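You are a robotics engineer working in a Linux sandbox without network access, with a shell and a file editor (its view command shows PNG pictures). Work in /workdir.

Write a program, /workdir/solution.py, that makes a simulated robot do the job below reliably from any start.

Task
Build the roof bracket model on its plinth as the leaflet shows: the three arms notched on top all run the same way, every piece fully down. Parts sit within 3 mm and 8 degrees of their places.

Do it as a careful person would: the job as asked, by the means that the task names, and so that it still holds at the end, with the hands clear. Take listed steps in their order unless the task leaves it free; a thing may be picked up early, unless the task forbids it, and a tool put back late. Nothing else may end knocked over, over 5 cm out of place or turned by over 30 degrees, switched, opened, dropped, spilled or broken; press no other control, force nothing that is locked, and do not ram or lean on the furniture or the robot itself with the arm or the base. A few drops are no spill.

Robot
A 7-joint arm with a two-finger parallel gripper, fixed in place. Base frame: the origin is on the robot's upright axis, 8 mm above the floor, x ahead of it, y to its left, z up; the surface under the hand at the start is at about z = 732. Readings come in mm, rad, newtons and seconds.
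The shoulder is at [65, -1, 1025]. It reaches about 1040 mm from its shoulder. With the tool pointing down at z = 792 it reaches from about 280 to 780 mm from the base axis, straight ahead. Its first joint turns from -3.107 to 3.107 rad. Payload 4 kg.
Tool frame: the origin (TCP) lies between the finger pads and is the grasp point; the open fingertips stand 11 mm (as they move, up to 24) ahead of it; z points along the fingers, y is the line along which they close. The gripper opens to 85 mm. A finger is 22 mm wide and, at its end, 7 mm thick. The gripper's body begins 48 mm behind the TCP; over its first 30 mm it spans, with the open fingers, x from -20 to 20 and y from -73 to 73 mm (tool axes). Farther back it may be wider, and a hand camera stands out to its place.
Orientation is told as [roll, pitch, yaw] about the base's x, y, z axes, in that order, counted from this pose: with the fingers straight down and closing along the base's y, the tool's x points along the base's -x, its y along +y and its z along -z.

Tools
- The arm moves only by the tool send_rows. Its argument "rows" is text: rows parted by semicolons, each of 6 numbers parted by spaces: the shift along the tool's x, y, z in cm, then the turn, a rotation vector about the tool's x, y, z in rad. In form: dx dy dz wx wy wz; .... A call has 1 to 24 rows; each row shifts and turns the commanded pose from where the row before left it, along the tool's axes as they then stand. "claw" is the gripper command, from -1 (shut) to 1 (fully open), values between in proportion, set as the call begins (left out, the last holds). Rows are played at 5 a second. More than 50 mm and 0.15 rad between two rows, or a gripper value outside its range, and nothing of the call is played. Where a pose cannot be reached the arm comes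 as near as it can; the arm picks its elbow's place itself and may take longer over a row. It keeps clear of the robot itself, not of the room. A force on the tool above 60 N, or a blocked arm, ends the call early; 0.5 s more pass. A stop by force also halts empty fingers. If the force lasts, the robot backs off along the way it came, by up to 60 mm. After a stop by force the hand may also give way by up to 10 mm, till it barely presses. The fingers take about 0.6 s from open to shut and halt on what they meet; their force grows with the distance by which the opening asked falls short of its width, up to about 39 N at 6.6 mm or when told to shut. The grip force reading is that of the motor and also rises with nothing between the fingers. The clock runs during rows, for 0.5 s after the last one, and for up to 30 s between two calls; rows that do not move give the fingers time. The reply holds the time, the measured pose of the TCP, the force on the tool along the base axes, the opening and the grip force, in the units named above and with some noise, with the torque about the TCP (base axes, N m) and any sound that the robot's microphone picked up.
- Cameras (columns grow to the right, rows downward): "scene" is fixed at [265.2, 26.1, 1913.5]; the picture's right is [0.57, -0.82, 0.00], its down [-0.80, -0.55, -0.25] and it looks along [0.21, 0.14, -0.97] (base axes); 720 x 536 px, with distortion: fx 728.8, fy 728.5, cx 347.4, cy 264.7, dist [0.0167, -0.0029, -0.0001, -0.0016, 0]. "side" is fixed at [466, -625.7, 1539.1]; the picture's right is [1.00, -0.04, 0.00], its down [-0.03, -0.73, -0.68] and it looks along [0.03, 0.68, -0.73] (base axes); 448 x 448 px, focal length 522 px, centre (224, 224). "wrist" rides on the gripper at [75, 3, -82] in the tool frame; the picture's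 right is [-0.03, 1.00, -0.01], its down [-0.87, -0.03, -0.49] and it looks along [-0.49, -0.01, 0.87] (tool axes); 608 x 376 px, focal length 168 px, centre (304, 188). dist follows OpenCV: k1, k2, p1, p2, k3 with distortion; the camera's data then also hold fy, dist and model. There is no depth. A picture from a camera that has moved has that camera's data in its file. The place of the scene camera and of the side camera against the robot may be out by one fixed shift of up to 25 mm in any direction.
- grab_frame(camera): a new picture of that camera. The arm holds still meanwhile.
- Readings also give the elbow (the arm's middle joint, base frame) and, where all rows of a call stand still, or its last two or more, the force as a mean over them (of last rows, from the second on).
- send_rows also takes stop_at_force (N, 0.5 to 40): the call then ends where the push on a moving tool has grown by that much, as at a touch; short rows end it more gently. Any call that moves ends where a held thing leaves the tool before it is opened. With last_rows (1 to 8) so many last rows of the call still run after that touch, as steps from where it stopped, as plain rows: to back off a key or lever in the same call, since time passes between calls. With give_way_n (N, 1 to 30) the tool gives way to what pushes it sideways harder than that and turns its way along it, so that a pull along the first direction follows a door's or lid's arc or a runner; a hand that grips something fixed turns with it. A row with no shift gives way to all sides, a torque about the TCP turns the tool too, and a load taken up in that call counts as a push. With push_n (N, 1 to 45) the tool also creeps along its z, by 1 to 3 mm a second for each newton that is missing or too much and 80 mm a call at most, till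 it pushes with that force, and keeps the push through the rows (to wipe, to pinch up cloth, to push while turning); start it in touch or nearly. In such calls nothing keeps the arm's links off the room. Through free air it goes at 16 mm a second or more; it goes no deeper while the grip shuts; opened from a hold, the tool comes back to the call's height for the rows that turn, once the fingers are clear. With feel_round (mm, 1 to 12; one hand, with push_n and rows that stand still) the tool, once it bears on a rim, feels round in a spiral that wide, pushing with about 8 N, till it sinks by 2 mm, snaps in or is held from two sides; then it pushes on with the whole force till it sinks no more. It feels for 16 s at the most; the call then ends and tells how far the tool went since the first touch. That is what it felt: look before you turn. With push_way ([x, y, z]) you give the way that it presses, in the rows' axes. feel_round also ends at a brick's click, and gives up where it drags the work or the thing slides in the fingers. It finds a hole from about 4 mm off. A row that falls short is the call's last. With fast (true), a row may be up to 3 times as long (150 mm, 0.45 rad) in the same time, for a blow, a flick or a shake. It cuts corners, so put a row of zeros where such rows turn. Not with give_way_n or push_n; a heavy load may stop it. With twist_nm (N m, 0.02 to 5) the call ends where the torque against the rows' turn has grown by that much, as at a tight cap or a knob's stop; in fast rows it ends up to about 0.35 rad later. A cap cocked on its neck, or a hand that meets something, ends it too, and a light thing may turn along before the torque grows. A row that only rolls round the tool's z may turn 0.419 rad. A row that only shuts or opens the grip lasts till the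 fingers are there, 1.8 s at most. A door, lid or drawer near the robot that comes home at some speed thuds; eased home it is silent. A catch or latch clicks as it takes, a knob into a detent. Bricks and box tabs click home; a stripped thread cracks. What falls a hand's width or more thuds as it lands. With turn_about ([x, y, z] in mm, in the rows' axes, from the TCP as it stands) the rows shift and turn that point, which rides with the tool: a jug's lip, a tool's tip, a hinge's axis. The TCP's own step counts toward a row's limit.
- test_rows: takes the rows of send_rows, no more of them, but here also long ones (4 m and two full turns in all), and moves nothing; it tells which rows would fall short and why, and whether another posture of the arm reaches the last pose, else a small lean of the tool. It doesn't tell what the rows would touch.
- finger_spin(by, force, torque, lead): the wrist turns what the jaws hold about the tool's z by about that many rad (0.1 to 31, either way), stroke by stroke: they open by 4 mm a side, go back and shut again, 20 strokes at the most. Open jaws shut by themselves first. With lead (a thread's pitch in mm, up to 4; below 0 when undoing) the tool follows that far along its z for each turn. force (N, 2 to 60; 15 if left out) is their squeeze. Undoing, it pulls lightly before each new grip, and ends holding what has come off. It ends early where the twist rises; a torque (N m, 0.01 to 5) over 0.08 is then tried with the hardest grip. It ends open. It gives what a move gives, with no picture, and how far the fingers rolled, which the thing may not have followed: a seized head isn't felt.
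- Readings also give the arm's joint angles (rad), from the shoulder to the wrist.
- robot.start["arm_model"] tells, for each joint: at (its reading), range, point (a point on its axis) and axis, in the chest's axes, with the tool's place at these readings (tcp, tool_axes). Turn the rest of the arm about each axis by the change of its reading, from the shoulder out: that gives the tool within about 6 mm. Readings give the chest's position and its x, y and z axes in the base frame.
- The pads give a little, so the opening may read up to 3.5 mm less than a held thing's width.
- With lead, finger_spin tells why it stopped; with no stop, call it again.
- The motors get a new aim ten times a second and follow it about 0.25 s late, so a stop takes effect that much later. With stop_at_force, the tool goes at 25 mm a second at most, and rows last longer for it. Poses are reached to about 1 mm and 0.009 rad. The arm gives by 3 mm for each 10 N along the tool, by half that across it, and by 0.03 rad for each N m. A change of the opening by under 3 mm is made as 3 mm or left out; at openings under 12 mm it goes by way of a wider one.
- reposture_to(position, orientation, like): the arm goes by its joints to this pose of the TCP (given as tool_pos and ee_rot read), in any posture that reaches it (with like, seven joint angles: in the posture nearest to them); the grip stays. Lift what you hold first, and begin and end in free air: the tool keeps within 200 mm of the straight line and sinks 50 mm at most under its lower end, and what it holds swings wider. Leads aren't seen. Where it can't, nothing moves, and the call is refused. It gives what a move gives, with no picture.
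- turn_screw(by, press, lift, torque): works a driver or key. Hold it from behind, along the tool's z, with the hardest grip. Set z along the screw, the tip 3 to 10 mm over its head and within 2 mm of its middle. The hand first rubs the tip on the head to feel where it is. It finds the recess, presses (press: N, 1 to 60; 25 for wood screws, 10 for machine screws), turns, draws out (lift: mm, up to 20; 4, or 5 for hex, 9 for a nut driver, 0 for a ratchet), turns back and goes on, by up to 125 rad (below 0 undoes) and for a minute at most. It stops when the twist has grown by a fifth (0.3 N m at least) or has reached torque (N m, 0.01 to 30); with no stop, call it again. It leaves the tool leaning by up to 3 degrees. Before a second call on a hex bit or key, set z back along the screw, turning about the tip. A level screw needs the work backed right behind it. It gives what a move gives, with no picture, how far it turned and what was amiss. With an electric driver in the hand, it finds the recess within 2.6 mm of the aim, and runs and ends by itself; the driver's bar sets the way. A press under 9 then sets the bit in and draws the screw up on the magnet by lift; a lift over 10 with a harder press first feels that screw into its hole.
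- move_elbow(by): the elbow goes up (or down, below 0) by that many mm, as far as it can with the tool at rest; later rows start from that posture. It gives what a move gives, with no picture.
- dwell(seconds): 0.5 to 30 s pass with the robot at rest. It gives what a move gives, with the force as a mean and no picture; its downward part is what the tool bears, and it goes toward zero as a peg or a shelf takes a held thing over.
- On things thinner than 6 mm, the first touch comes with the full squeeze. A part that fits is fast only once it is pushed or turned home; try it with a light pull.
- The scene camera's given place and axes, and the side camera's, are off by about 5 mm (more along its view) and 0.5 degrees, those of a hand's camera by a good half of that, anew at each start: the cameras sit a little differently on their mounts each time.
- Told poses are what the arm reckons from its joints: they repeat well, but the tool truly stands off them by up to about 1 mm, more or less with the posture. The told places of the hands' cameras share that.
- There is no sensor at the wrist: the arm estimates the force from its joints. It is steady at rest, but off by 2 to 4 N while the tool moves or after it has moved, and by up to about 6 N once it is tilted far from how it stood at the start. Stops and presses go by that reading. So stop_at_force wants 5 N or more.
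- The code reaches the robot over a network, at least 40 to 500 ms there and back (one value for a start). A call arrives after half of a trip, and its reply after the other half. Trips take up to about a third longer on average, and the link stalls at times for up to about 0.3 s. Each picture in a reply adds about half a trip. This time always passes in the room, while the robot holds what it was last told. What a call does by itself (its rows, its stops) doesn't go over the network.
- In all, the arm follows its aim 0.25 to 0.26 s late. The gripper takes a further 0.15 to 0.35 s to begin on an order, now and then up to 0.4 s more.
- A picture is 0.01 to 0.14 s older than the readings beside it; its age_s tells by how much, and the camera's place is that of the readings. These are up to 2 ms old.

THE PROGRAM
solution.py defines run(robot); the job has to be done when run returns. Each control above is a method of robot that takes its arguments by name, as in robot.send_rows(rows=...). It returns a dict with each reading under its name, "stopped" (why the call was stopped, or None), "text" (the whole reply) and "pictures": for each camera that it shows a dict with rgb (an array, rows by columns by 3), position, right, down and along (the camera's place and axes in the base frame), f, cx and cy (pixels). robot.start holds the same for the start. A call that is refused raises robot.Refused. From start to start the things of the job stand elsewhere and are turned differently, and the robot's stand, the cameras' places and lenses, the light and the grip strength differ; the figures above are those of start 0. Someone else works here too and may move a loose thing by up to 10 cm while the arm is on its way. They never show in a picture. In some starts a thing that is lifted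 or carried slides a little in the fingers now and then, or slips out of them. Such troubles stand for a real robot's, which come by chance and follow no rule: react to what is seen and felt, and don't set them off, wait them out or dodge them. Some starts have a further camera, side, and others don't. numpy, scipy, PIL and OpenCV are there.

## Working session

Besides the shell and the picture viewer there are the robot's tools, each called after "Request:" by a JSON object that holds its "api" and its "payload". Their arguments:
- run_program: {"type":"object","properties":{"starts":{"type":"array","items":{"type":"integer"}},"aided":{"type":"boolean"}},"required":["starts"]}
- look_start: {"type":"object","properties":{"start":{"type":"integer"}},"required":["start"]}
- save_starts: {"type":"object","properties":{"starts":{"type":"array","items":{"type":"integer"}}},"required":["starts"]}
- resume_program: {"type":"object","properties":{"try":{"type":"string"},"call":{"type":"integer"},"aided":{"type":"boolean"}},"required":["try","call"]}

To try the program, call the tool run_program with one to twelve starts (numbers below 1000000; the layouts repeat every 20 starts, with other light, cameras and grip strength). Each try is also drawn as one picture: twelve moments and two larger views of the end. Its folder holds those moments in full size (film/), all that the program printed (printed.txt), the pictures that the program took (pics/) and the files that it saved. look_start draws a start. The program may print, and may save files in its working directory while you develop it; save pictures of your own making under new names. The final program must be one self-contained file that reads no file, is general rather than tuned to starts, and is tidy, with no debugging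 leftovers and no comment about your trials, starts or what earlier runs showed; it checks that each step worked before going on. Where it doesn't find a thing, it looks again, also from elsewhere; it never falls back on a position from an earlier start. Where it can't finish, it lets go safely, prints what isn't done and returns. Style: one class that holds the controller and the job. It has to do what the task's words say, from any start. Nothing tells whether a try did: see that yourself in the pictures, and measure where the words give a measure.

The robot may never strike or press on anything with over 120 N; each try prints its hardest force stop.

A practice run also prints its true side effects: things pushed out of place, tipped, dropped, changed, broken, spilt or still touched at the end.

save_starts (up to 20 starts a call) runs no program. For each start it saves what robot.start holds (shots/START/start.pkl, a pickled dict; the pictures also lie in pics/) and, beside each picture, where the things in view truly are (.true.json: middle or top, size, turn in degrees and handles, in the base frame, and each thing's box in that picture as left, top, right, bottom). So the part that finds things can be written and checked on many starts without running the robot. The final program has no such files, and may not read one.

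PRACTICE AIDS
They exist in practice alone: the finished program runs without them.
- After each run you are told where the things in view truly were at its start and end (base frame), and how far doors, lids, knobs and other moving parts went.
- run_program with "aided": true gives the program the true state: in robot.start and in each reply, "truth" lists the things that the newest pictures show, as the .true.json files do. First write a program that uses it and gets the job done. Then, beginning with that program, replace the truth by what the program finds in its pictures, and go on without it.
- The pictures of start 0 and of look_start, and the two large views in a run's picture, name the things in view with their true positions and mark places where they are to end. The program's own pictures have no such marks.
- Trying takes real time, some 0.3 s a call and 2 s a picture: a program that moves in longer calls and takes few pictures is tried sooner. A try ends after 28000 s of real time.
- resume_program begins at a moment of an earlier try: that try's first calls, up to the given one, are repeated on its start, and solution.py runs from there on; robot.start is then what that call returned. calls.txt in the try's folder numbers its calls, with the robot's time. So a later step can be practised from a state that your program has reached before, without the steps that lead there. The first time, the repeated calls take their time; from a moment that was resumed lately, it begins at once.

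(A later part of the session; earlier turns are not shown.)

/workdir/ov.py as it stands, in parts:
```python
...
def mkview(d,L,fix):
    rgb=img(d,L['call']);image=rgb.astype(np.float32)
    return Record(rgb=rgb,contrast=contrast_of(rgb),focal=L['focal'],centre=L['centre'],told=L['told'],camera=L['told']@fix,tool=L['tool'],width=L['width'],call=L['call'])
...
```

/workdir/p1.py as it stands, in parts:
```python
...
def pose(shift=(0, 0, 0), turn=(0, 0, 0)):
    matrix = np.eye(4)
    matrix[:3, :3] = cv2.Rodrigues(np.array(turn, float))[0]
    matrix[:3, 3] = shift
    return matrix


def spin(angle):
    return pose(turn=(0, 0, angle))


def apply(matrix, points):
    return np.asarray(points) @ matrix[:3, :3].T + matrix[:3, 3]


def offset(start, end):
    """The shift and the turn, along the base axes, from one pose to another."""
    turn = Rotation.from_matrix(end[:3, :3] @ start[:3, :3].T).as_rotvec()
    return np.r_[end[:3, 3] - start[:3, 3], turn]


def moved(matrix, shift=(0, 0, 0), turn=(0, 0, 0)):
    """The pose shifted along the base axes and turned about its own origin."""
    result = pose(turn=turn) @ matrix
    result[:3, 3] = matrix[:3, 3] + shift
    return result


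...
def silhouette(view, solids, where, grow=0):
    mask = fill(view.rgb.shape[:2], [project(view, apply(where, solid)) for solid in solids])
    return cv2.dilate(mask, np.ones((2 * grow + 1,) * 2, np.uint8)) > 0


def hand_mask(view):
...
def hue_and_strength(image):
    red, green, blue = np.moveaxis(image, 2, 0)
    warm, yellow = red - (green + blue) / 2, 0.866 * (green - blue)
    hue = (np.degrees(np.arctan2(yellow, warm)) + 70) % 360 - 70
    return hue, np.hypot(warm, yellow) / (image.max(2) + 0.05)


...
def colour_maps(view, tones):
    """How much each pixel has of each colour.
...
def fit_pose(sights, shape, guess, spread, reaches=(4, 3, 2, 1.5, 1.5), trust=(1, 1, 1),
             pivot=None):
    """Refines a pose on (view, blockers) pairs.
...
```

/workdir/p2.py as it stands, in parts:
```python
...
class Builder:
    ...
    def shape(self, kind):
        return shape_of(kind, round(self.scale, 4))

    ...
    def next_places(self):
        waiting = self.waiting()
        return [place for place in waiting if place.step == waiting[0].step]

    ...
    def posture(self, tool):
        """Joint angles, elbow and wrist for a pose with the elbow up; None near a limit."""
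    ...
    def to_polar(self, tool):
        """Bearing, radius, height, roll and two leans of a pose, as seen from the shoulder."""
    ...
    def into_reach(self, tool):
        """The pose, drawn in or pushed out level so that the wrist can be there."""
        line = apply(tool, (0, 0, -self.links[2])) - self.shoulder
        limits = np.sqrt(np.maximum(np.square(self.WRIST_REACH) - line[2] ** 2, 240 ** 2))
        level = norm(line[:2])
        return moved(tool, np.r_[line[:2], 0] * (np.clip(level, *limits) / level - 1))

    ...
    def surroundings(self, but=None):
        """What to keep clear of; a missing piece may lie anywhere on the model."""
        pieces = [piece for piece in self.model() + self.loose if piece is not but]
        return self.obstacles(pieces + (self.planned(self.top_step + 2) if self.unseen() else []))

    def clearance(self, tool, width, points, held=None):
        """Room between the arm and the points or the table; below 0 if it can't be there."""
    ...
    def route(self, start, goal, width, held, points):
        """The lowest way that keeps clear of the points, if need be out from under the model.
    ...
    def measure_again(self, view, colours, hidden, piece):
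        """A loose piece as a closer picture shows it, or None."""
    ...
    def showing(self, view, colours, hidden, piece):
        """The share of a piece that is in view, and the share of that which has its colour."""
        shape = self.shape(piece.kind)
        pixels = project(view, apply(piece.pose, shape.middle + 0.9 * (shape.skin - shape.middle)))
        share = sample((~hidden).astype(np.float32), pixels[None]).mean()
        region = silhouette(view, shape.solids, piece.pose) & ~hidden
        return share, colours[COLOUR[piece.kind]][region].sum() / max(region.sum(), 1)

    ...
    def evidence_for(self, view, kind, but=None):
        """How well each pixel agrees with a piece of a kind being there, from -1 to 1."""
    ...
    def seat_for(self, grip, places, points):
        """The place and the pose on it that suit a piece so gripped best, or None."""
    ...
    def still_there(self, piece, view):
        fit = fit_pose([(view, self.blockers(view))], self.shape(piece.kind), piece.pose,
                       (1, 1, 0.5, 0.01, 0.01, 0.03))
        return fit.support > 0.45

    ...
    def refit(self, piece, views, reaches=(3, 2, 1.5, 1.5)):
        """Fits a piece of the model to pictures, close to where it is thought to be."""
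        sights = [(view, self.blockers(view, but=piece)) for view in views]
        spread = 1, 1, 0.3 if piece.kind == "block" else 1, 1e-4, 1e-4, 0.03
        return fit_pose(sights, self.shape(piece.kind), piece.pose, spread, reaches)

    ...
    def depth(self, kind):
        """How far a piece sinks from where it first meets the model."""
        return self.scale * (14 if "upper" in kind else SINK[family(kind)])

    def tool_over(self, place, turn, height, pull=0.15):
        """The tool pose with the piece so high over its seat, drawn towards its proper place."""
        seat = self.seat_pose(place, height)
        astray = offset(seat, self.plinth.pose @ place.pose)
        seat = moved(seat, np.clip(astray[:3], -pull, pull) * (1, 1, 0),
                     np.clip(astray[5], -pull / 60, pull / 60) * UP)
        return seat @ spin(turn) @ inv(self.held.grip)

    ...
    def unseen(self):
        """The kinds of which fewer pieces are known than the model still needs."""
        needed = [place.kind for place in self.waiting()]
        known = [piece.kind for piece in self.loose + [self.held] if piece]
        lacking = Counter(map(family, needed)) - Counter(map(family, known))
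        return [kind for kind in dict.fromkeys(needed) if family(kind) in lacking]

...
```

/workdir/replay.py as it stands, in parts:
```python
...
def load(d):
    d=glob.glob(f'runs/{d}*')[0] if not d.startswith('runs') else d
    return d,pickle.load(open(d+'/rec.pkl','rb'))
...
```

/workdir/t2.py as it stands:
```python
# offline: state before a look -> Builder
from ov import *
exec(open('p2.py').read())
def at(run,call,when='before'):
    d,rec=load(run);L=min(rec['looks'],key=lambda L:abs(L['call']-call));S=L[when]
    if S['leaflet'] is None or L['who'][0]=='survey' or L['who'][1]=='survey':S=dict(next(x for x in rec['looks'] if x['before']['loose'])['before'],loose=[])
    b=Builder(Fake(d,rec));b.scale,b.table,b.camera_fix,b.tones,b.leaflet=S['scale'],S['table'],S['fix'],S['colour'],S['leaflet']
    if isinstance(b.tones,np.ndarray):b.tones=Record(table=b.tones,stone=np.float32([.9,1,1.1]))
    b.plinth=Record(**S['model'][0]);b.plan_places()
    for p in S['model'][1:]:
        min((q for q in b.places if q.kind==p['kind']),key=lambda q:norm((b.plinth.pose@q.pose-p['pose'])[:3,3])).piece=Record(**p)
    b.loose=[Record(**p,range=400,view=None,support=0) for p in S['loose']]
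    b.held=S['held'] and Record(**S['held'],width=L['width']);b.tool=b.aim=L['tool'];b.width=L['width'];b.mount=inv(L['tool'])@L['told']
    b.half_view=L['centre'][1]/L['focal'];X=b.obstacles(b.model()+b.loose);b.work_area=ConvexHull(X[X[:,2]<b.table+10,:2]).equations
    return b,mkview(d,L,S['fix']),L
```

```bash
cd /workdir && cat > t25.py <<'E'
from t2 import *
for d in sorted(glob.glob('runs/02[357]*')):
    d,rec=load(d);Ls=[L for L in rec['looks'] if 'survey' in L['who']]
    nxt=rec['looks'][len(Ls)];b,_,_=at(d,nxt['call'])
    out=[]
    for L in Ls:
        if 'sweep' in L['who']:continue
        v=mkview(d,L,b.camera_fix);f=b.refit(b.plinth,[v],[1.5]);out.append(f'{f.support:.2f}')
    print(d[5:],*out)
E
python3 t25.py; grep -v "look_at\|settled\|line_up list\|put_on list\|held \|bearers" runs/027_start39/log.txt | grep -B3 -A2 "not picked" | cut -c1-120 | head -24
```

```text
023_start12 0.81 0.80 0.87 0.78 0.80 0.79 0.75
023_start13 0.82 0.84 0.85 0.79 0.72 0.80 0.83
023_start14 0.83 0.81 0.74 0.77 0.78 0.70 0.70
023_start15 0.71 0.63 0.77 0.74 0.73 0.73 0.66
023_start16 0.80 0.81 0.80 0.77 0.74 0.77 0.82
023_start17 0.83 0.78 0.78 0.66 0.69 0.73 0.77
023_start18 0.84 0.79 0.80 0.76 0.72 0.73 0.78
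023_start19 0.77 0.77 0.82 0.82 0.76 0.70 0.77
025_start23 0.78 0.79 0.76 0.78 0.67 0.79 0.70
025_start24 0.88 0.77 0.79 0.78 0.82 0.67 0.81
025_start25 0.79 0.82 0.79 0.79 0.78 0.65 0.81
025_start26 0.70 0.80 0.81 0.79 0.77 0.83 0.72
025_start27 0.80 0.74 0.85 0.79 0.75 0.82 0.79
025_start28 0.84 0.87 0.83 0.82 0.83 0.79 0.79
025_start29 0.79 0.84 0.75 0.73 0.71 0.69 0.76
025_start30 0.80 0.82 0.77 0.76 0.79 0.72 0.76
027_start31 0.82 0.82 0.83 0.82 0.78 0.71 0.77
027_start32 0.78 0.77 0.85 0.76 0.70 0.77 0.70
027_start34 0.84 0.08 0.04 0.05 0.04 0.07 0.07
027_start35 0.79 0.60 0.78 0.75 0.75 0.78 0.66
027_start36 0.67 0.77 0.59 0.65 0.69 0.65 0.65
027_start37 0.87 0.80 0.81 0.80 0.75 0.76 0.75
027_start38 0.74 0.75 0.71 0.61 0.65 0.69 0.71
027_start39 0.82 0.79 0.78 0.78 0.79 0.67 0.74
027_start40 0.74 0.74 0.75 0.76 0.65 0.58 0.69
027_start41 0.78 0.79 0.67 0.73 0.81 0.76 0.61
027_start42 0.83 0.08 0.04 0.03 0.04 0.09 0.06
027_start53 0.88 0.19 0.16 0.15 0.11 0.11 0.13
[173 249s]  at release [50.73 -0.78 145.01 | -0.40 -0.00 -0.16] T[small beari [0.2, 0.4, -0.3] y-0.4 t0]
[177 252s]  inspected [-0.73 -0.42 0.17 | -0.00 0.00 0.26] nominal z 139.75 T[small beari [-0.6, 0.1, -1.4] y0.0 t0]
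[177 252s] pick block(331.7,115.5,739.6 y8.0 t0.0) block(331.7,115.5,769.7 y8.0 t180.0)
[180 257s] not picked
[180 257s] search
[188 268s] pick block(331.5,115.0,739.6 y7.7 t0.0) block(331.5,115.0,769.6 y7.7 t180.0)
[191 272s] not picked
[191 272s] search
[202 289s] pick block(331.4,115.0,739.6 y8.0 t0.0) block(331.4,115.0,769.7 y8.0 t180.0)
[205 294s] not picked
[205 294s] search
[212 306s] pick block(331.8,114.9,739.6 y7.8 t0.0) block(331.8,114.9,769.7 y7.8 t180.0)
[215 311s] not picked
[215 311s] search
[222 324s] pick block(331.5,114.9,739.7 y7.9 t0.0) block(331.5,114.9,769.7 y7.9 t180.0)
[225 327s] not picked
[225 327s] search
[231 336s] pick block(331.7,114.9,739.6 y7.9 t0.0) block(336.6,115.5,771.2 y7.9 t164.0)
[234 341s] not picked
[234 341s] search
[242 356s] pick block(331.9,115.0,739.6 y7.6 t0.0) block(334.2,115.3,770.6 y7.6 t172.0)
[245 363s] not picked
[245 363s] search
[251 373s] pick block(331.4,115.0,739.6 y7.8 t0.0) block(331.4,115.0,769.6 y7.8 t180.0)
```

```bash
cd /workdir && python3 ov.py 027_start39 2 1.3 before 180 186 && cat > t26.py <<'E'
from t2 import *
b,v,L=at('027_start39',180)
p=min(b.loose,key=lambda p:norm(p.pose[:2,3]-(331,115)))
colours,hidden=colour_maps(v,b.tones),hand_mask(v)
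print(b.showing(v,colours,hidden,p),b.tones)
reg=silhouette(v,b.shape('block').solids,p.pose)&~hidden
print([round(float(c[reg].mean()),2) for c in colours]); im=cv2.GaussianBlur(v.rgb.astype(np.float32),(0,0),.8)
h,s=hue_and_strength(im/b.tones.table);print(np.percentile(h[reg],[10,50,90]),np.percentile(s[reg],[10,50,90]),np.percentile(v.rgb[reg],[10,50,90],axis=0))
f=b.measure_again(v,colours,hidden,p);print(f and f.support)
E
python3 t26.py
```

```text
(np.float32(1.0), np.float64(0.2950076958058412)) namespace(table=array([141., 135., 117.], dtype=float32), stone=array([0.8796992 , 0.94396955, 1.1763313 ], dtype=float32))
[0.43, 0.0, 0.0, 0.3, 0.0, 0.16]
[-4.39625015 12.50162125 23.06172028] [0.11472378 0.18259523 0.26337599] [[102.   78.   56.3]
 [129.  103.   85. ]
 [149.  121.  100. ]]
0.7545471006935275
```

View /workdir/v/a.png

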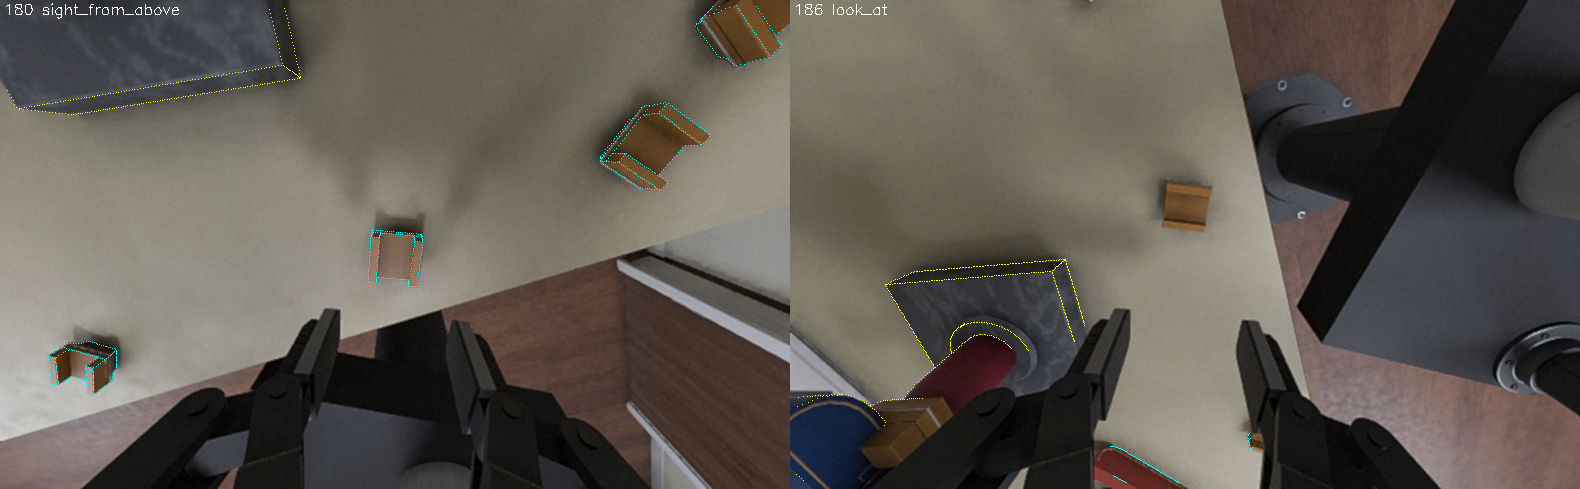

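```bash
cd /workdir && for r in 025_start24 027_start35 027_start36 027_start38; do echo $r; grep -v "look_at\|settled\|line_up list\|put_on list\|held \|bearers" runs/$r/log.txt | grep -B1 -A1 "not picked" | grep -v "^--" | cut -c1-100 | head -6; done; for r in 027_start38 027_start40; do echo $r; grep -v "settled\|put_on list" runs/$r/log.txt | grep -B4 -A1 -m1 "no clear way" | cut -c1-120; done; grep -v "settled\|put_on list" runs/027_start37/log.txt | grep -B4 -A6 -m1 "askew" | cut -c1-130
```

```text
025_start24
[35 53s] pick column(200.1,459.8,739.0 y37.6 t0.0) column(200.1,459.8,781.8 y37.6 t180.0)
[38 66s] not picked
[38 66s] search
[46 78s] pick column(200.0,459.3,738.8 y34.5 t0.0) column(199.9,459.4,781.7 y34.5 t180.0)
[49 86s] not picked
[49 86s] search
027_start35
[314 513s] pick lower long(236.7,669.5,743.5 y44.9 t0.0) lower long(255.4,688.1,783.4 y44.9 t180.0)
[317 519s] not picked
[317 519s] pick lower long(237.3,670.2,743.6 y44.9 t0.0) lower long(218.6,651.6,783.4 y44.9 t180.0)
[502 809s] pick lower beam(791.1,-5.1,743.8 y134.4 t0.1) lower beam(767.1,19.5,783.6 y134.4 t180.0)
[510 823s] not picked
[510 823s] pick lower beam(707.0,26.4,743.6 y133.9 t0.0) lower beam(730.8,1.6,783.4 y-46.1 t180.0)
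027_start36
[39 52s] pick column(338.8,474.8,731.2 y46.5 t0.0) column(338.8,474.8,776.9 y46.5 t180.0)
[42 66s] not picked
[42 66s] pick column(308.1,551.1,731.0 y48.8 t0.0) column(308.2,551.1,776.7 y48.8 t180.0)
[260 354s] pick lower long(764.2,51.2,731.0 y73.2 t0.0) lower long(772.2,77.8,772.0 y73.2 t180.0)
[263 360s] not picked
[263 360s] pick lower long(764.4,51.1,730.9 y73.3 t0.0) lower long(756.4,24.5,772.0 y-106.7 t180.0)
027_start38
[309 440s] pick block(432.6,73.4,747.7 y156.4 t0.0) block(432.6,73.4,776.9 y-23.6 t180.0)
[312 445s] not picked
[312 445s] pick block(590.0,59.7,747.7 y54.6 t0.0) block(590.0,59.7,776.9 y54.6 t180.0)
027_start38
[203 287s] pick block(525.4,494.9,747.7 y85.1 t0.0) block(525.4,494.9,776.9 y85.1 t180.0)
[214 301s]  held [-0.06 0.18 -0.18 | 0.01 -0.19 0.04] T[small beari [-0.2, 0.6, 0.2] y-0.8 t1]
[214 301s] picked w 30.8 exp 30.59 grip [-0.48 0.18 -0.10 | 0.01 -0.47 0.04] q3 -0.35
[214 301s]  line_up list3
[214 301s]   !! line_up there is no clear way for the hand
[214 301s]  !! put_on there is no clear way for the hand
027_start40
[207 289s] pick block(415.4,393.9,733.1 y161.5 t0.0) block(415.4,393.9,762.1 y-18.5 t180.0)
[218 304s]  held [0.38 0.05 -0.00 | -0.00 0.23 0.02] T[small beari [0.2, 0.3, 0.3] y-0.5 t0]
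[218 304s] picked w 30.5 exp 30.25 grip [0.14 0.05 0.22 | -0.00 0.40 0.02] q3 -0.09
[218 304s]  line_up list2
[218 304s]   !! line_up there is no clear way for the hand
[218 304s]  !! put_on there is no clear way for the hand
[75 111s]  line_up list1
[77 114s]   held [0.16 -0.02 0.29 | -0.00 0.40 0.01] T?
[79 115s]   held [0.10 0.02 0.06 | 0.00 0.22 0.01] T?
[79 115s]   bearers [0.12 -0.08 0.40 | -0.00 0.00 0.08]
[83 120s]   !! line_up the cap sits askew in the fingers
[83 120s]  !! put_on the cap sits askew in the fingers
[83 120s] check_model
[83 120s]  look_at [452.3 414.8 800.7] 220 list0
[85 122s]  look_at [452.3 414.8 800.7] 220 list1
[87 125s]  look_at [452.3 414.8 800.7] 220 list2
[89 129s]  twist 0.0 0.0
```

```bash
cd /workdir && cat > t27.py <<'E'
from t2 import *
ims=[]
for run,call,xy in (('025_start24',38,(200,460)),('027_start35',317,(237,670)),('027_start36',263,(764,51)),('027_start38',312,(432,73))):
    b,v,L=at(run,call)
    p=min(b.loose,key=lambda p:norm(p.pose[:2,3]-xy))
    colours,hidden=colour_maps(v,b.tones),hand_mask(v)
    f=b.measure_again(v,colours,hidden,p)
    print(run,p.kind,np.round(b.showing(v,colours,hidden,p),2),f and (f.kind,round(f.support,2),np.round(offset(p.pose,f.pose),2)),b.still_there(p,v),[q['kind'] for q in L['after']['loose'] if norm(q['pose'][:2,3]-xy)<20])
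for run,call in (('027_start38',214),('027_start40',218)):
    b,v,L=at(run,call,'after');pts=b.surroundings();print(b.unseen())
    place,turn=b.seat_for(b.held,b.next_places(),pts);above=b.tool_over(place,turn,b.depth('block')+25)
    print('start',np.round(b.to_polar(b.aim),2),b.clearance(b.aim,b.width,pts,b.held))
    for s in ((-62,0,0),(-35,0,0),(0,0,0)):
        t=b.into_reach(moved(above,above[:3,:3]@s*(1,1,0)));a=b.posture(t)
        print(np.round(b.to_polar(t),2),round(b.clearance(t,b.width,pts,b.held),1),a and np.round(a.joints,2),bool(b.route(b.aim,t,b.width,b.held,pts)))
E
python3 t27.py; python3 ov.py 027_start37 3 1.6 crop=150,100,460,376 before 77 79 83
```

```text
025_start24 column [1.   0.28] ('column', np.float64(0.85), array([ 0.  , -0.73, -0.01, -0.  ,  0.  , -0.04])) True []
027_start35 lower long [1.   0.93] ('lower long', np.float64(0.89), array([ 0.51,  0.65,  0.09, -0.  ,  0.  , -0.  ])) True ['lower long']
027_start36 lower long [1.   0.94] ('lower long', np.float64(0.87), array([ 0.27, -0.05, -0.04, -0.  ,  0.  ,  0.  ])) True ['lower long']
027_start38 block [1.   0.04] None False []
['block']
start [ 8.2000e-01  6.7951e+02  8.2721e+02  6.5000e-01 -1.0000e-02  0.0000e+00] 50.17250180445444
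[ 6.0000e-01  4.2894e+02  9.3737e+02  2.3000e-01 -0.0000e+00  1.0000e-02] 41.5 [0.6  0.4  0.   1.72 0.   1.02 0.23] True
[ 6.1000e-01  4.5527e+02  9.3737e+02  2.2000e-01 -0.0000e+00  1.0000e-02] 25.4 [0.61 0.45 0.   1.64 0.   1.06 0.21] True
[ 6.2000e-01  4.8951e+02  9.3737e+02  2.0000e-01 -0.0000e+00  1.0000e-02] 24.5 [0.63 0.53 0.   1.51 0.   1.11 0.2 ] True
['block']
start [  0.84 530.08 812.93  -1.14   0.    -0.  ] 50.96472669802483
[ 4.1000e-01  4.5288e+02  9.2105e+02 -1.5600e+00  1.0000e-02  0.0000e+00] 17.5 [ 0.41  0.46  0.    1.68 -0.01  1.   -1.55] True
[ 3.5000e-01  4.5388e+02  9.2105e+02 -1.5000e+00  1.0000e-02  0.0000e+00] 17.4 [ 0.35  0.47  0.    1.67 -0.01  1.   -1.49] True
[ 2.8000e-01  4.5756e+02  9.2105e+02 -1.4300e+00  1.0000e-02  0.0000e+00] 23.6 [ 0.27  0.47  0.    1.66 -0.01  1.01 -1.42] True
```

View /workdir/v/a.png

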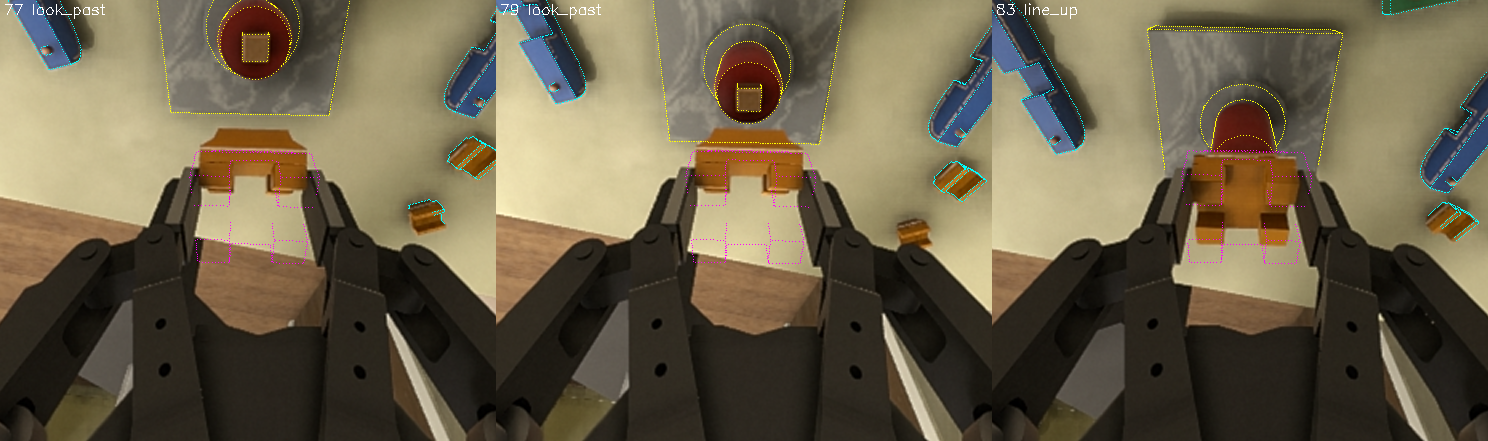

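```bash
cd /workdir && cat t17.py && grep -v "settled\|put_on list" runs/027_start37/log.txt | awk -F'[[ ]' '$2>=64 && $2<=135' | grep -v look_at | cut -c1-130 | head -32
```

```text
# replay measure_held over recorded holds
from t12 import *
C=cases();H={}
for c in C:H.setdefault(c.k,[]).append(c)
n=0
for k,cs in H.items():
    if len(sys.argv)>1 and not is_bar(cs[0].kind):continue
    out='';flag=False;held=Record(kind=cs[0].kind,width=cs[0].v.width,grip=cs[0].G,anchor=cs[0].G,changes=[],support=.75,slid=False)
    for c in cs[:8]:
        b,v,L=at(c.run,c.call);b.held=held;n+=1
        try:ok=b.measure_held(v)
        except RuntimeError:ok=None
        sh=b.shape(c.kind);dz=(apply(v.tool@held.grip,sh.middle)-apply(v.tool@c.G,sh.middle))[2]
        out+=f" {'' if ok else '*' if ok is False else '!'}{np.degrees(offset(c.G,held.grip)[4]):.1f}/{dz:.1f}({c.tilt}/{c.dz:.0f})";flag|=not ok or held.slid or abs(dz-c.dz)>2
    if flag:print(c.run[1:3]+c.run[9:],cs[0].call,c.kind,out)
print(len(H),n)
[64 97s]  inspected [0.13 -0.19 0.02 | -0.00 -0.00 0.19] nominal z 29.74 T[model colum [0.6, -0.2, 0.3] y-0.9 t0]
[64 97s] pick cap(218.4,400.8,741.0 y69.9 t0.0) cap(220.0,405.1,769.0 y69.9 t180.0)
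[75 111s]  held [-0.78 -0.01 -0.10 | -0.00 0.40 -0.07] T[large cap b [-0.2, 0.2, 0.9] y-0.0 t0]
[75 111s] picked w 50.4 exp 50.19 grip [-0.24 -0.01 -0.25 | -0.00 0.28 -0.07] q3 -0.2
[75 111s]  line_up list1
[77 114s]   held [0.16 -0.02 0.29 | -0.00 0.40 0.01] T?
[79 115s]   held [0.10 0.02 0.06 | 0.00 0.22 0.01] T?
[79 115s]   bearers [0.12 -0.08 0.40 | -0.00 0.00 0.08]
[83 120s]   !! line_up the cap sits askew in the fingers
[83 120s]  !! put_on the cap sits askew in the fingers
[83 120s] check_model
[89 129s]  twist 0.0 0.0
[89 129s] set_down
[91 136s]  STOP stopped in row 8: the force on the tool changed by as much as was aske [426.7, 206.3, 783.0] [0.3, -0.4, -0.7]
[91 136s]  at release [-197.46 -82.17 14.26 | 0.33 0.27 51.57] T[large cap b [-4.8, 12.4, 14.8] y-0.5 t0]
[96 140s] search
[102 148s]  fallen lower short [428.33, 201.82, 761.07] None
[102 148s]  fallen upper short [428.33, 201.82, 761.07] None
[108 165s] pick cap(433.4,188.9,741.0 y22.3 t0.0) cap(437.7,190.7,768.9 y22.3 t180.0)
[119 181s]  held [-0.29 0.04 -0.01 | -0.06 0.78 -0.18] T[large cap b [0.5, -0.0, 1.5] y0.1 t0]
[119 181s] picked w 50.4 exp 50.19 grip [0.02 0.04 0.19 | -0.06 1.00 -0.18] q3 0.0
[119 181s]  line_up list1
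[121 184s]   held [0.02 -0.02 -0.01 | -0.00 -0.19 -0.00] T[large cap b [0.1, 0.4, 0.9] y-0.1 t1]
[123 185s]   held [0.02 -0.02 -0.01 | 0.01 -0.19 0.00] T[large cap b [0.6, 0.6, 0.4] y-0.2 t1]
[123 185s]   bearers [0.44 0.26 0.10 | -0.00 -0.00 0.05]
[127 190s]   held [0.00 0.02 0.01 | -0.01 -0.03 0.01] T[large cap b [-0.0, 0.0, 0.6] y-0.2 t1]
[127 190s]   bearers [-0.00 -0.02 0.20 | -0.00 0.00 -0.04]
[131 196s]  home True cap push 5.9
[131 196s]  at release [0.22 -0.11 81.16 | 0.05 0.01 -0.09] T[large cap b [0.6, -0.0, 0.7] y-0.2 t0]
[135 200s]  inspected [0.65 -0.02 0.03 | -0.00 -0.00 0.37] nominal z 80.86 T[large cap b [0.7, 0.4, 0.5] y0.3 t0]
[135 200s] pick lower short(328.8,514.5,740.9 y75.8 t0.0) lower short(322.9,491.1,778.9 y75.8 t180.0)
```

```bash
cd /workdir && cat > t28.py <<'E'
# support and colour fill of every in-hand measurement
from t2 import *
out=[]
for d in sorted(glob.glob('runs/02[357]*'))[int(sys.argv[1])::2]:
    d,rec=load(d)
    for L in rec['looks']:
        if L['who'][-1] in('look_past','line_up','pick') and L['before']['held'] and L['after']['held']:
            b,v,L=at(d,L['call'],'after');h=b.held;sh=b.shape(h.kind)
            ev=b.evidence_for(v,h.kind);w=Record(**vars(v)|dict(camera=inv(v.tool)@v.camera,tool=pose()))
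            f=fit_pose([(w,[])],sh,h.grip,(1.5,.5,1.5,.003,.015,.005),(2,2),(1,.1,1));e=ev[silhouette(w,sh.solids,h.grip)]
            m=apply(v.tool@h.grip,sh.middle);err=min(norm(t['centre']-m) for t in L['truth'])
            out.append((d[5:],L['call'],h.kind,f.support,e.sum()/(abs(e).sum()+1),err))
pickle.dump(out,open(f'/tmp/h{sys.argv[1]}.pkl','wb'))
E
python3 t28.py 0 & python3 t28.py 1; wait; python3 - <<'E'
import pickle,numpy as np
o=pickle.load(open('/tmp/h0.pkl','rb'))+pickle.load(open('/tmp/h1.pkl','rb'));print(len(o))
for k in sorted({x[2] for x in o}):
    a=np.array([x[3:5] for x in o if x[2]==k]);print(k,np.round(np.percentile(a,[0,2,10,50],axis=0).T,2).tolist())
for x in sorted(o,key=lambda x:x[3]+x[4])[:14]:print(x[:3],np.round(x[3:],2))
print([(x[0][1:3]+x[0][9:],x[1],x[2],round(x[5],1)) for x in o if x[5]>3 and x[2]!='upper beam'])
E
```

```text
1382
block [[0.45, 0.57, 0.66, 0.75], [-0.7, -0.41, 0.45, 0.9]]
cap [[0.31, 0.35, 0.71, 0.78], [-0.28, 0.15, 0.55, 0.95]]
column [[0.55, 0.56, 0.77, 0.85], [0.31, 0.43, 0.5, 0.7]]
lower beam [[0.75, 0.77, 0.8, 0.87], [0.83, 0.89, 0.93, 0.99]]
lower long [[0.34, 0.42, 0.73, 0.81], [0.58, 0.66, 0.8, 0.92]]
lower short [[0.39, 0.4, 0.81, 0.86], [0.75, 0.76, 0.83, 0.88]]
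upper beam [[0.68, 0.77, 0.83, 0.9], [0.75, 0.85, 0.95, 0.99]]
upper long [[0.26, 0.36, 0.55, 0.85], [0.44, 0.58, 0.79, 0.92]]
upper short [[0.36, 0.37, 0.86, 0.91], [0.69, 0.7, 0.82, 0.88]]
('023_start14', 245, 'block') [ 0.74 -0.7   0.99]
('027_start37', 79, 'cap') [ 0.35 -0.28 28.5 ]
('025_start28', 247, 'block') [ 0.77 -0.7   1.5 ]
('027_start39', 498, 'block') [ 0.73 -0.64  0.49]
('027_start39', 160, 'block') [ 0.69 -0.59  0.8 ]
('027_start39', 164, 'block') [ 0.8  -0.7   1.01]
('027_start39', 500, 'block') [ 0.73 -0.62  0.69]
('025_start28', 382, 'block') [ 0.71 -0.59  0.77]
('025_start28', 348, 'block') [ 0.83 -0.62  1.64]
('027_start37', 77, 'cap') [ 0.39 -0.18 28.33]
('025_start28', 380, 'block') [ 0.78 -0.57  0.27]
('027_start34', 1224, 'block') [ 0.58 -0.36  5.74]
('025_start28', 197, 'block') [ 0.79 -0.56  0.83]
('025_start28', 195, 'block') [ 0.81 -0.58  1.14]
[('2316', 350, 'upper long', np.float64(7.1)), ('2316', 352, 'upper long', np.float64(7.1)), ('2316', 356, 'upper long', np.float64(6.9)), ('2527', 327, 'upper long', np.float64(3.1)), ('2734', 51, 'column', np.float64(6.2)), ('2734', 53, 'column', np.float64(6.0)), ('2734', 55, 'column', np.float64(6.3)), ('2734', 80, 'column', np.float64(6.3)), ('2734', 82, 'column', np.float64(6.5)), ('2734', 84, 'column', np.float64(6.1)), ('2734', 107, 'cap', np.float64(6.2)), ('2734', 109, 'cap', np.float64(6.6)), ('2734', 111, 'cap', np.float64(6.6)), ('2734', 140, 'lower short', np.float64(6.0)), ('2734', 142, 'lower short', np.float64(5.5)), ('2734', 144, 'lower short', np.float64(6.1)), ('2734', 167, 'upper short', np.float64(6.4)), ('2734', 169, 'upper short', np.float64(5.7)), ('2734', 171, 'upper short', np.float64(6.5)), ('2734', 196, 'upper short', np.float64(6.1)), ('2734', 199, 'upper short', np.float64(6.0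)), ('2734', 201, 'upper short', np.float64(5.7)), ('2734', 224, 'block', np.float64(6.8)), ('2734', 226, 'block', np.float64(6.3)), ('2734', 228, 'block', np.float64(6.0)), ('2734', 271, 'block', np.float64(6.8)), ('2734', 273, 'block', np.float64(6.5)), ('2734', 275, 'block', np.float64(6.0)), ('2734', 418, 'block', np.float64(5.8)), ('2734', 420, 'block', np.float64(5.7)), ('2734', 422, 'block', np.float64(5.6)), ('2734', 566, 'block', np.float64(6.9)), ('2734', 568, 'block', np.float64(5.7)), ('2734', 570, 'block', np.float64(5.7)), ('2734', 599, 'lower long', np.float64(6.0)), ('2734', 602, 'lower long', np.float64(6.4)), ('2734', 604, 'lower long', np.float64(6.2)), ('2734', 644, 'lower long', np.float64(3.5)), ('2734', 646, 'lower long', np.float64(5.3)), ('2734', 649, 'lower long', np.float64(5.8)), ('2734', 651, 'lower long', np.float64(5.2)), ('2734', 1107, 'lower long', np.float64(6.4)), ('2734', 1109, 'lower long', np.float64(6.4)), ('2734', 1111, 'lower long', np.float64(5.7)), ('2734', 1134, 'upper long', np.float64(6.0)), ('2734', 1159, 'upper long', np.float64(6.4)), ('2734', 1195, 'upper long', np.float64(5.4)), ('2734', 1197, 'upper long', np.float64(5.5)), ('2734', 1199, 'upper long', np.float64(5.8)), ('2734', 1224, 'block', np.float64(5.7)), ('2734', 1226, 'block', np.float64(6.3)), ('2734', 1228, 'block', np.float64(6.0)), ('2734', 1232, 'block', np.float64(6.5)), ('2734', 1257, 'block', np.float64(5.8)), ('2734', 1259, 'block', np.float64(6.0)), ('2734', 1261, 'block', np.float64(6.3)), ('2734', 1286, 'block', np.float64(6.3)), ('2734', 1288, 'block', np.float64(6.4)), ('2734', 1290, 'block', np.float64(6.0)), ('2742', 215, 'block', np.float64(3.1)), ('2742', 323, 'upper long', np.float64(3.0)), ('2742', 327, 'upper long', np.float64(3.0)), ('2742',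 356, 'block', np.float64(3.3)), ('2742', 453, 'block', np.float64(3.0)), ('2317', 315, 'upper long', np.float64(3.4)), ('2317', 331, 'upper long', np.float64(3.4)), ('2526', 191, 'block', np.float64(3.0)), ('2737', 77, 'cap', np.float64(28.3)), ('2737', 79, 'cap', np.float64(28.5)), ('2737', 83, 'cap', np.float64(21.9)), ('2753', 54, 'column', np.float64(6.1)), ('2753', 56, 'column', np.float64(6.0)), ('2753', 58, 'column', np.float64(6.1)), ('2753', 83, 'column', np.float64(6.6)), ('2753', 85, 'column', np.float64(6.1)), ('2753', 87, 'column', np.float64(6.3)), ('2753', 110, 'cap', np.float64(5.5)), ('2753', 112, 'cap', np.float64(5.8)), ('2753', 114, 'cap', np.float64(5.8)), ('2753', 137, 'lower short', np.float64(6.1)), ('2753', 140, 'lower short', np.float64(5.3)), ('2753', 142, 'lower short', np.float64(5.9)), ('2753', 165, 'upper short', np.float64(5.7)), ('2753', 167, 'upper short', np.float64(5.3)), ('2753', 169, 'upper short', np.float64(5.6)), ('2753', 192, 'block', np.float64(6.0)), ('2753', 194, 'block', np.float64(6.0)), ('2753', 196, 'block', np.float64(5.3)), ('2753', 218, 'block', np.float64(5.3)), ('2753', 220, 'block', np.float64(5.4)), ('2753', 222, 'block', np.float64(5.7)), ('2753', 248, 'block', np.float64(5.8)), ('2753', 250, 'block', np.float64(5.9)), ('2753', 252, 'block', np.float64(5.7)), ('2753', 285, 'block', np.float64(5.9)), ('2753', 287, 'block', np.float64(6.1)), ('2753', 289, 'block', np.float64(5.6)), ('2753', 319, 'lower long', np.float64(5.6)), ('2753', 321, 'lower long', np.float64(4.9)), ('2753', 323, 'lower long', np.float64(5.8)), ('2753', 346, 'upper long', np.float64(4.4)), ('2753', 348, 'upper long', np.float64(4.7)), ('2753', 350, 'upper long', np.float64(5.1)), ('2753', 375, 'block', np.float64(5.6)), ('2753', 377, 'block',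 np.float64(5.6)), ('2753', 379, 'block', np.float64(5.6)), ('2753', 409, 'block', np.float64(5.4)), ('2753', 411, 'block', np.float64(5.7)), ('2753', 413, 'block', np.float64(5.0)), ('2753', 435, 'block', np.float64(5.4)), ('2753', 438, 'block', np.float64(5.6)), ('2753', 440, 'block', np.float64(6.1)), ('2753', 462, 'block', np.float64(6.1)), ('2753', 464, 'block', np.float64(5.9)), ('2753', 466, 'block', np.float64(5.7)), ('2753', 493, 'lower beam', np.float64(5.3)), ('2753', 496, 'lower beam', np.float64(5.7)), ('2753', 498, 'lower beam', np.float64(5.9))]
```

```bash
cd /workdir && cat > t29.py <<'E'
# drift of each tier against the plinth, radial / tangential as seen from the robot: truth and belief
import sys,glob
from replay import *
exec(open('p1.py').read())
A=[];B=[];N=[]
for d in sorted(sum([glob.glob(f'runs/{p}*') for p in sys.argv[1:]],[])):
    d,rec=load(d);S=rec['looks'][-1]['after']
    if len(S['model'])<17:continue
    T=[r['truth'] for n,k,r in rec['calls'] if not isinstance(r,str) and r.get('truth')][-1]
    c=lambda *w:np.mean([t['centre'] for t in T if any(x in t['name'] for x in w)],axis=0)
    P=c('plinth');bl=sorted([t['centre'] for t in T if 'bearing' in t['name']],key=lambda c:c[2])
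    if len(bl)<8:continue
    R=spin(-np.arctan2(P[1],P[0]-65))
    A.append(apply(R,np.array([c('column'),c('cap'),c('short'),np.mean(bl[:4],0),c('long'),np.mean(bl[4:],0),c('beam')])-P)[:,:2])
    M=np.array([p['pose'][:3,3] for p in S['model']])
    B.append(apply(R,np.array([M[1],M[2],M[3:5].mean(0),M[5:9].mean(0),M[9:11].mean(0),M[11:15].mean(0),M[15],M[0]])-P)[:,:2]);N.append(d[6:8]+d[14:])
A=np.array(A);B=np.array(B);np.set_printoptions(precision=2,suppress=True,linewidth=150)
print(len(A),'column cap short bl long bl beam (plinth)');print('true mean',A.mean(0).T,'sd',A.std(0).T,sep='\n');print('belief-true mean',(B[:,:7]-A).mean(0).T,B[:,7].mean(0),'sd',(B[:,:7]-A).std(0).T,B[:,7].std(0),sep='\n')
for n,a,b in zip(N,A,B):
    if norm(a[5])>1.3:print(n,'true',np.round(a[[0,1,2,4,5]],1).tolist(),'bel',np.round(b[[7,0,1,2,4,5]],1).tolist())
E
python3 t29.py 022 023 025 027
```

```text
29 column cap short bl long bl beam (plinth)
true mean
[[ 0.08  0.03  0.08  0.08 -0.08 -0.15 -0.37]
 [-0.02 -0.03  0.03  0.08 -0.11  0.01 -0.03]]
sd
[[0.6  0.67 0.76 0.77 0.78 0.75 0.76]
 [0.47 0.61 0.57 0.59 0.73 0.77 0.66]]
belief-true mean
[[ 0.08  0.08  0.22 -0.03  0.14  0.03 -0.1 ]
 [-0.13  0.   -0.01  0.07  0.09  0.04 -0.08]]
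[-0.02 -0.09]
sd
[[0.55 0.51 0.6  0.51 0.57 0.6  0.81]
 [0.56 0.55 0.6  0.57 0.81 0.55 0.68]]
[0.6  0.54]
2526 true [[0.0, 0.0], [0.0, 0.0], [0.0, 0.0], [0.7, 0.7], [1.2, 0.9]] bel [[-0.1, 0.2], [-0.3, 0.5], [0.0, 0.3], [-0.1, 0.2], [1.4, 0.4], [0.9, 1.0]]
2529 true [[1.0, 0.3], [-0.3, 1.0], [-0.4, 1.5], [-0.4, 1.5], [-0.6, 1.4]] bel [[0.4, -0.0], [0.7, -0.5], [0.3, -0.1], [-0.5, 0.7], [-1.2, 0.1], [-0.7, 0.9]]
2530 true [[0.0, 0.0], [0.6, -0.8], [0.6, -0.8], [-0.2, -1.4], [0.1, -1.5]] bel [[0.4, -0.7], [0.2, -0.4], [0.5, -0.5], [1.1, -0.7], [0.5, -2.4], [0.3, -1.8]]
2731 true [[0.0, 0.0], [-0.5, -0.9], [-0.5, -0.9], [-1.0, -1.7], [-0.8, -1.9]] bel [[-0.6, -0.8], [-0.5, -0.9], [-1.1, -1.5], [-1.0, -1.3], [-1.0, -2.7], [-1.5, -2.9]]
2732 true [[0.0, 0.0], [-0.9, 0.5], [-1.6, 0.3], [-1.1, 0.0], [-1.4, 0.5]] bel [[0.4, 0.6], [0.4, 0.6], [-0.0, 0.7], [-0.4, 1.4], [-0.7, 1.2], [-1.2, 0.9]]
2736 true [[0.0, 0.0], [-1.4, -0.3], [-1.1, 0.1], [-1.7, 1.0], [-1.6, 0.7]] bel [[-0.4, -0.1], [-0.5, -0.5], [-1.1, -0.6], [-0.7, 0.4], [-1.4, 0.5], [-1.7, 1.1]]
2741 true [[-1.0, -0.3], [-1.0, -0.3], [-1.1, 0.2], [-1.7, 0.6], [-1.5, 0.6]] bel [[-0.8, -0.9], [-0.7, -1.0], [-1.5, -1.1], [-2.4, -0.7], [-2.8, -0.9], [-2.3, -0.0]]
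```

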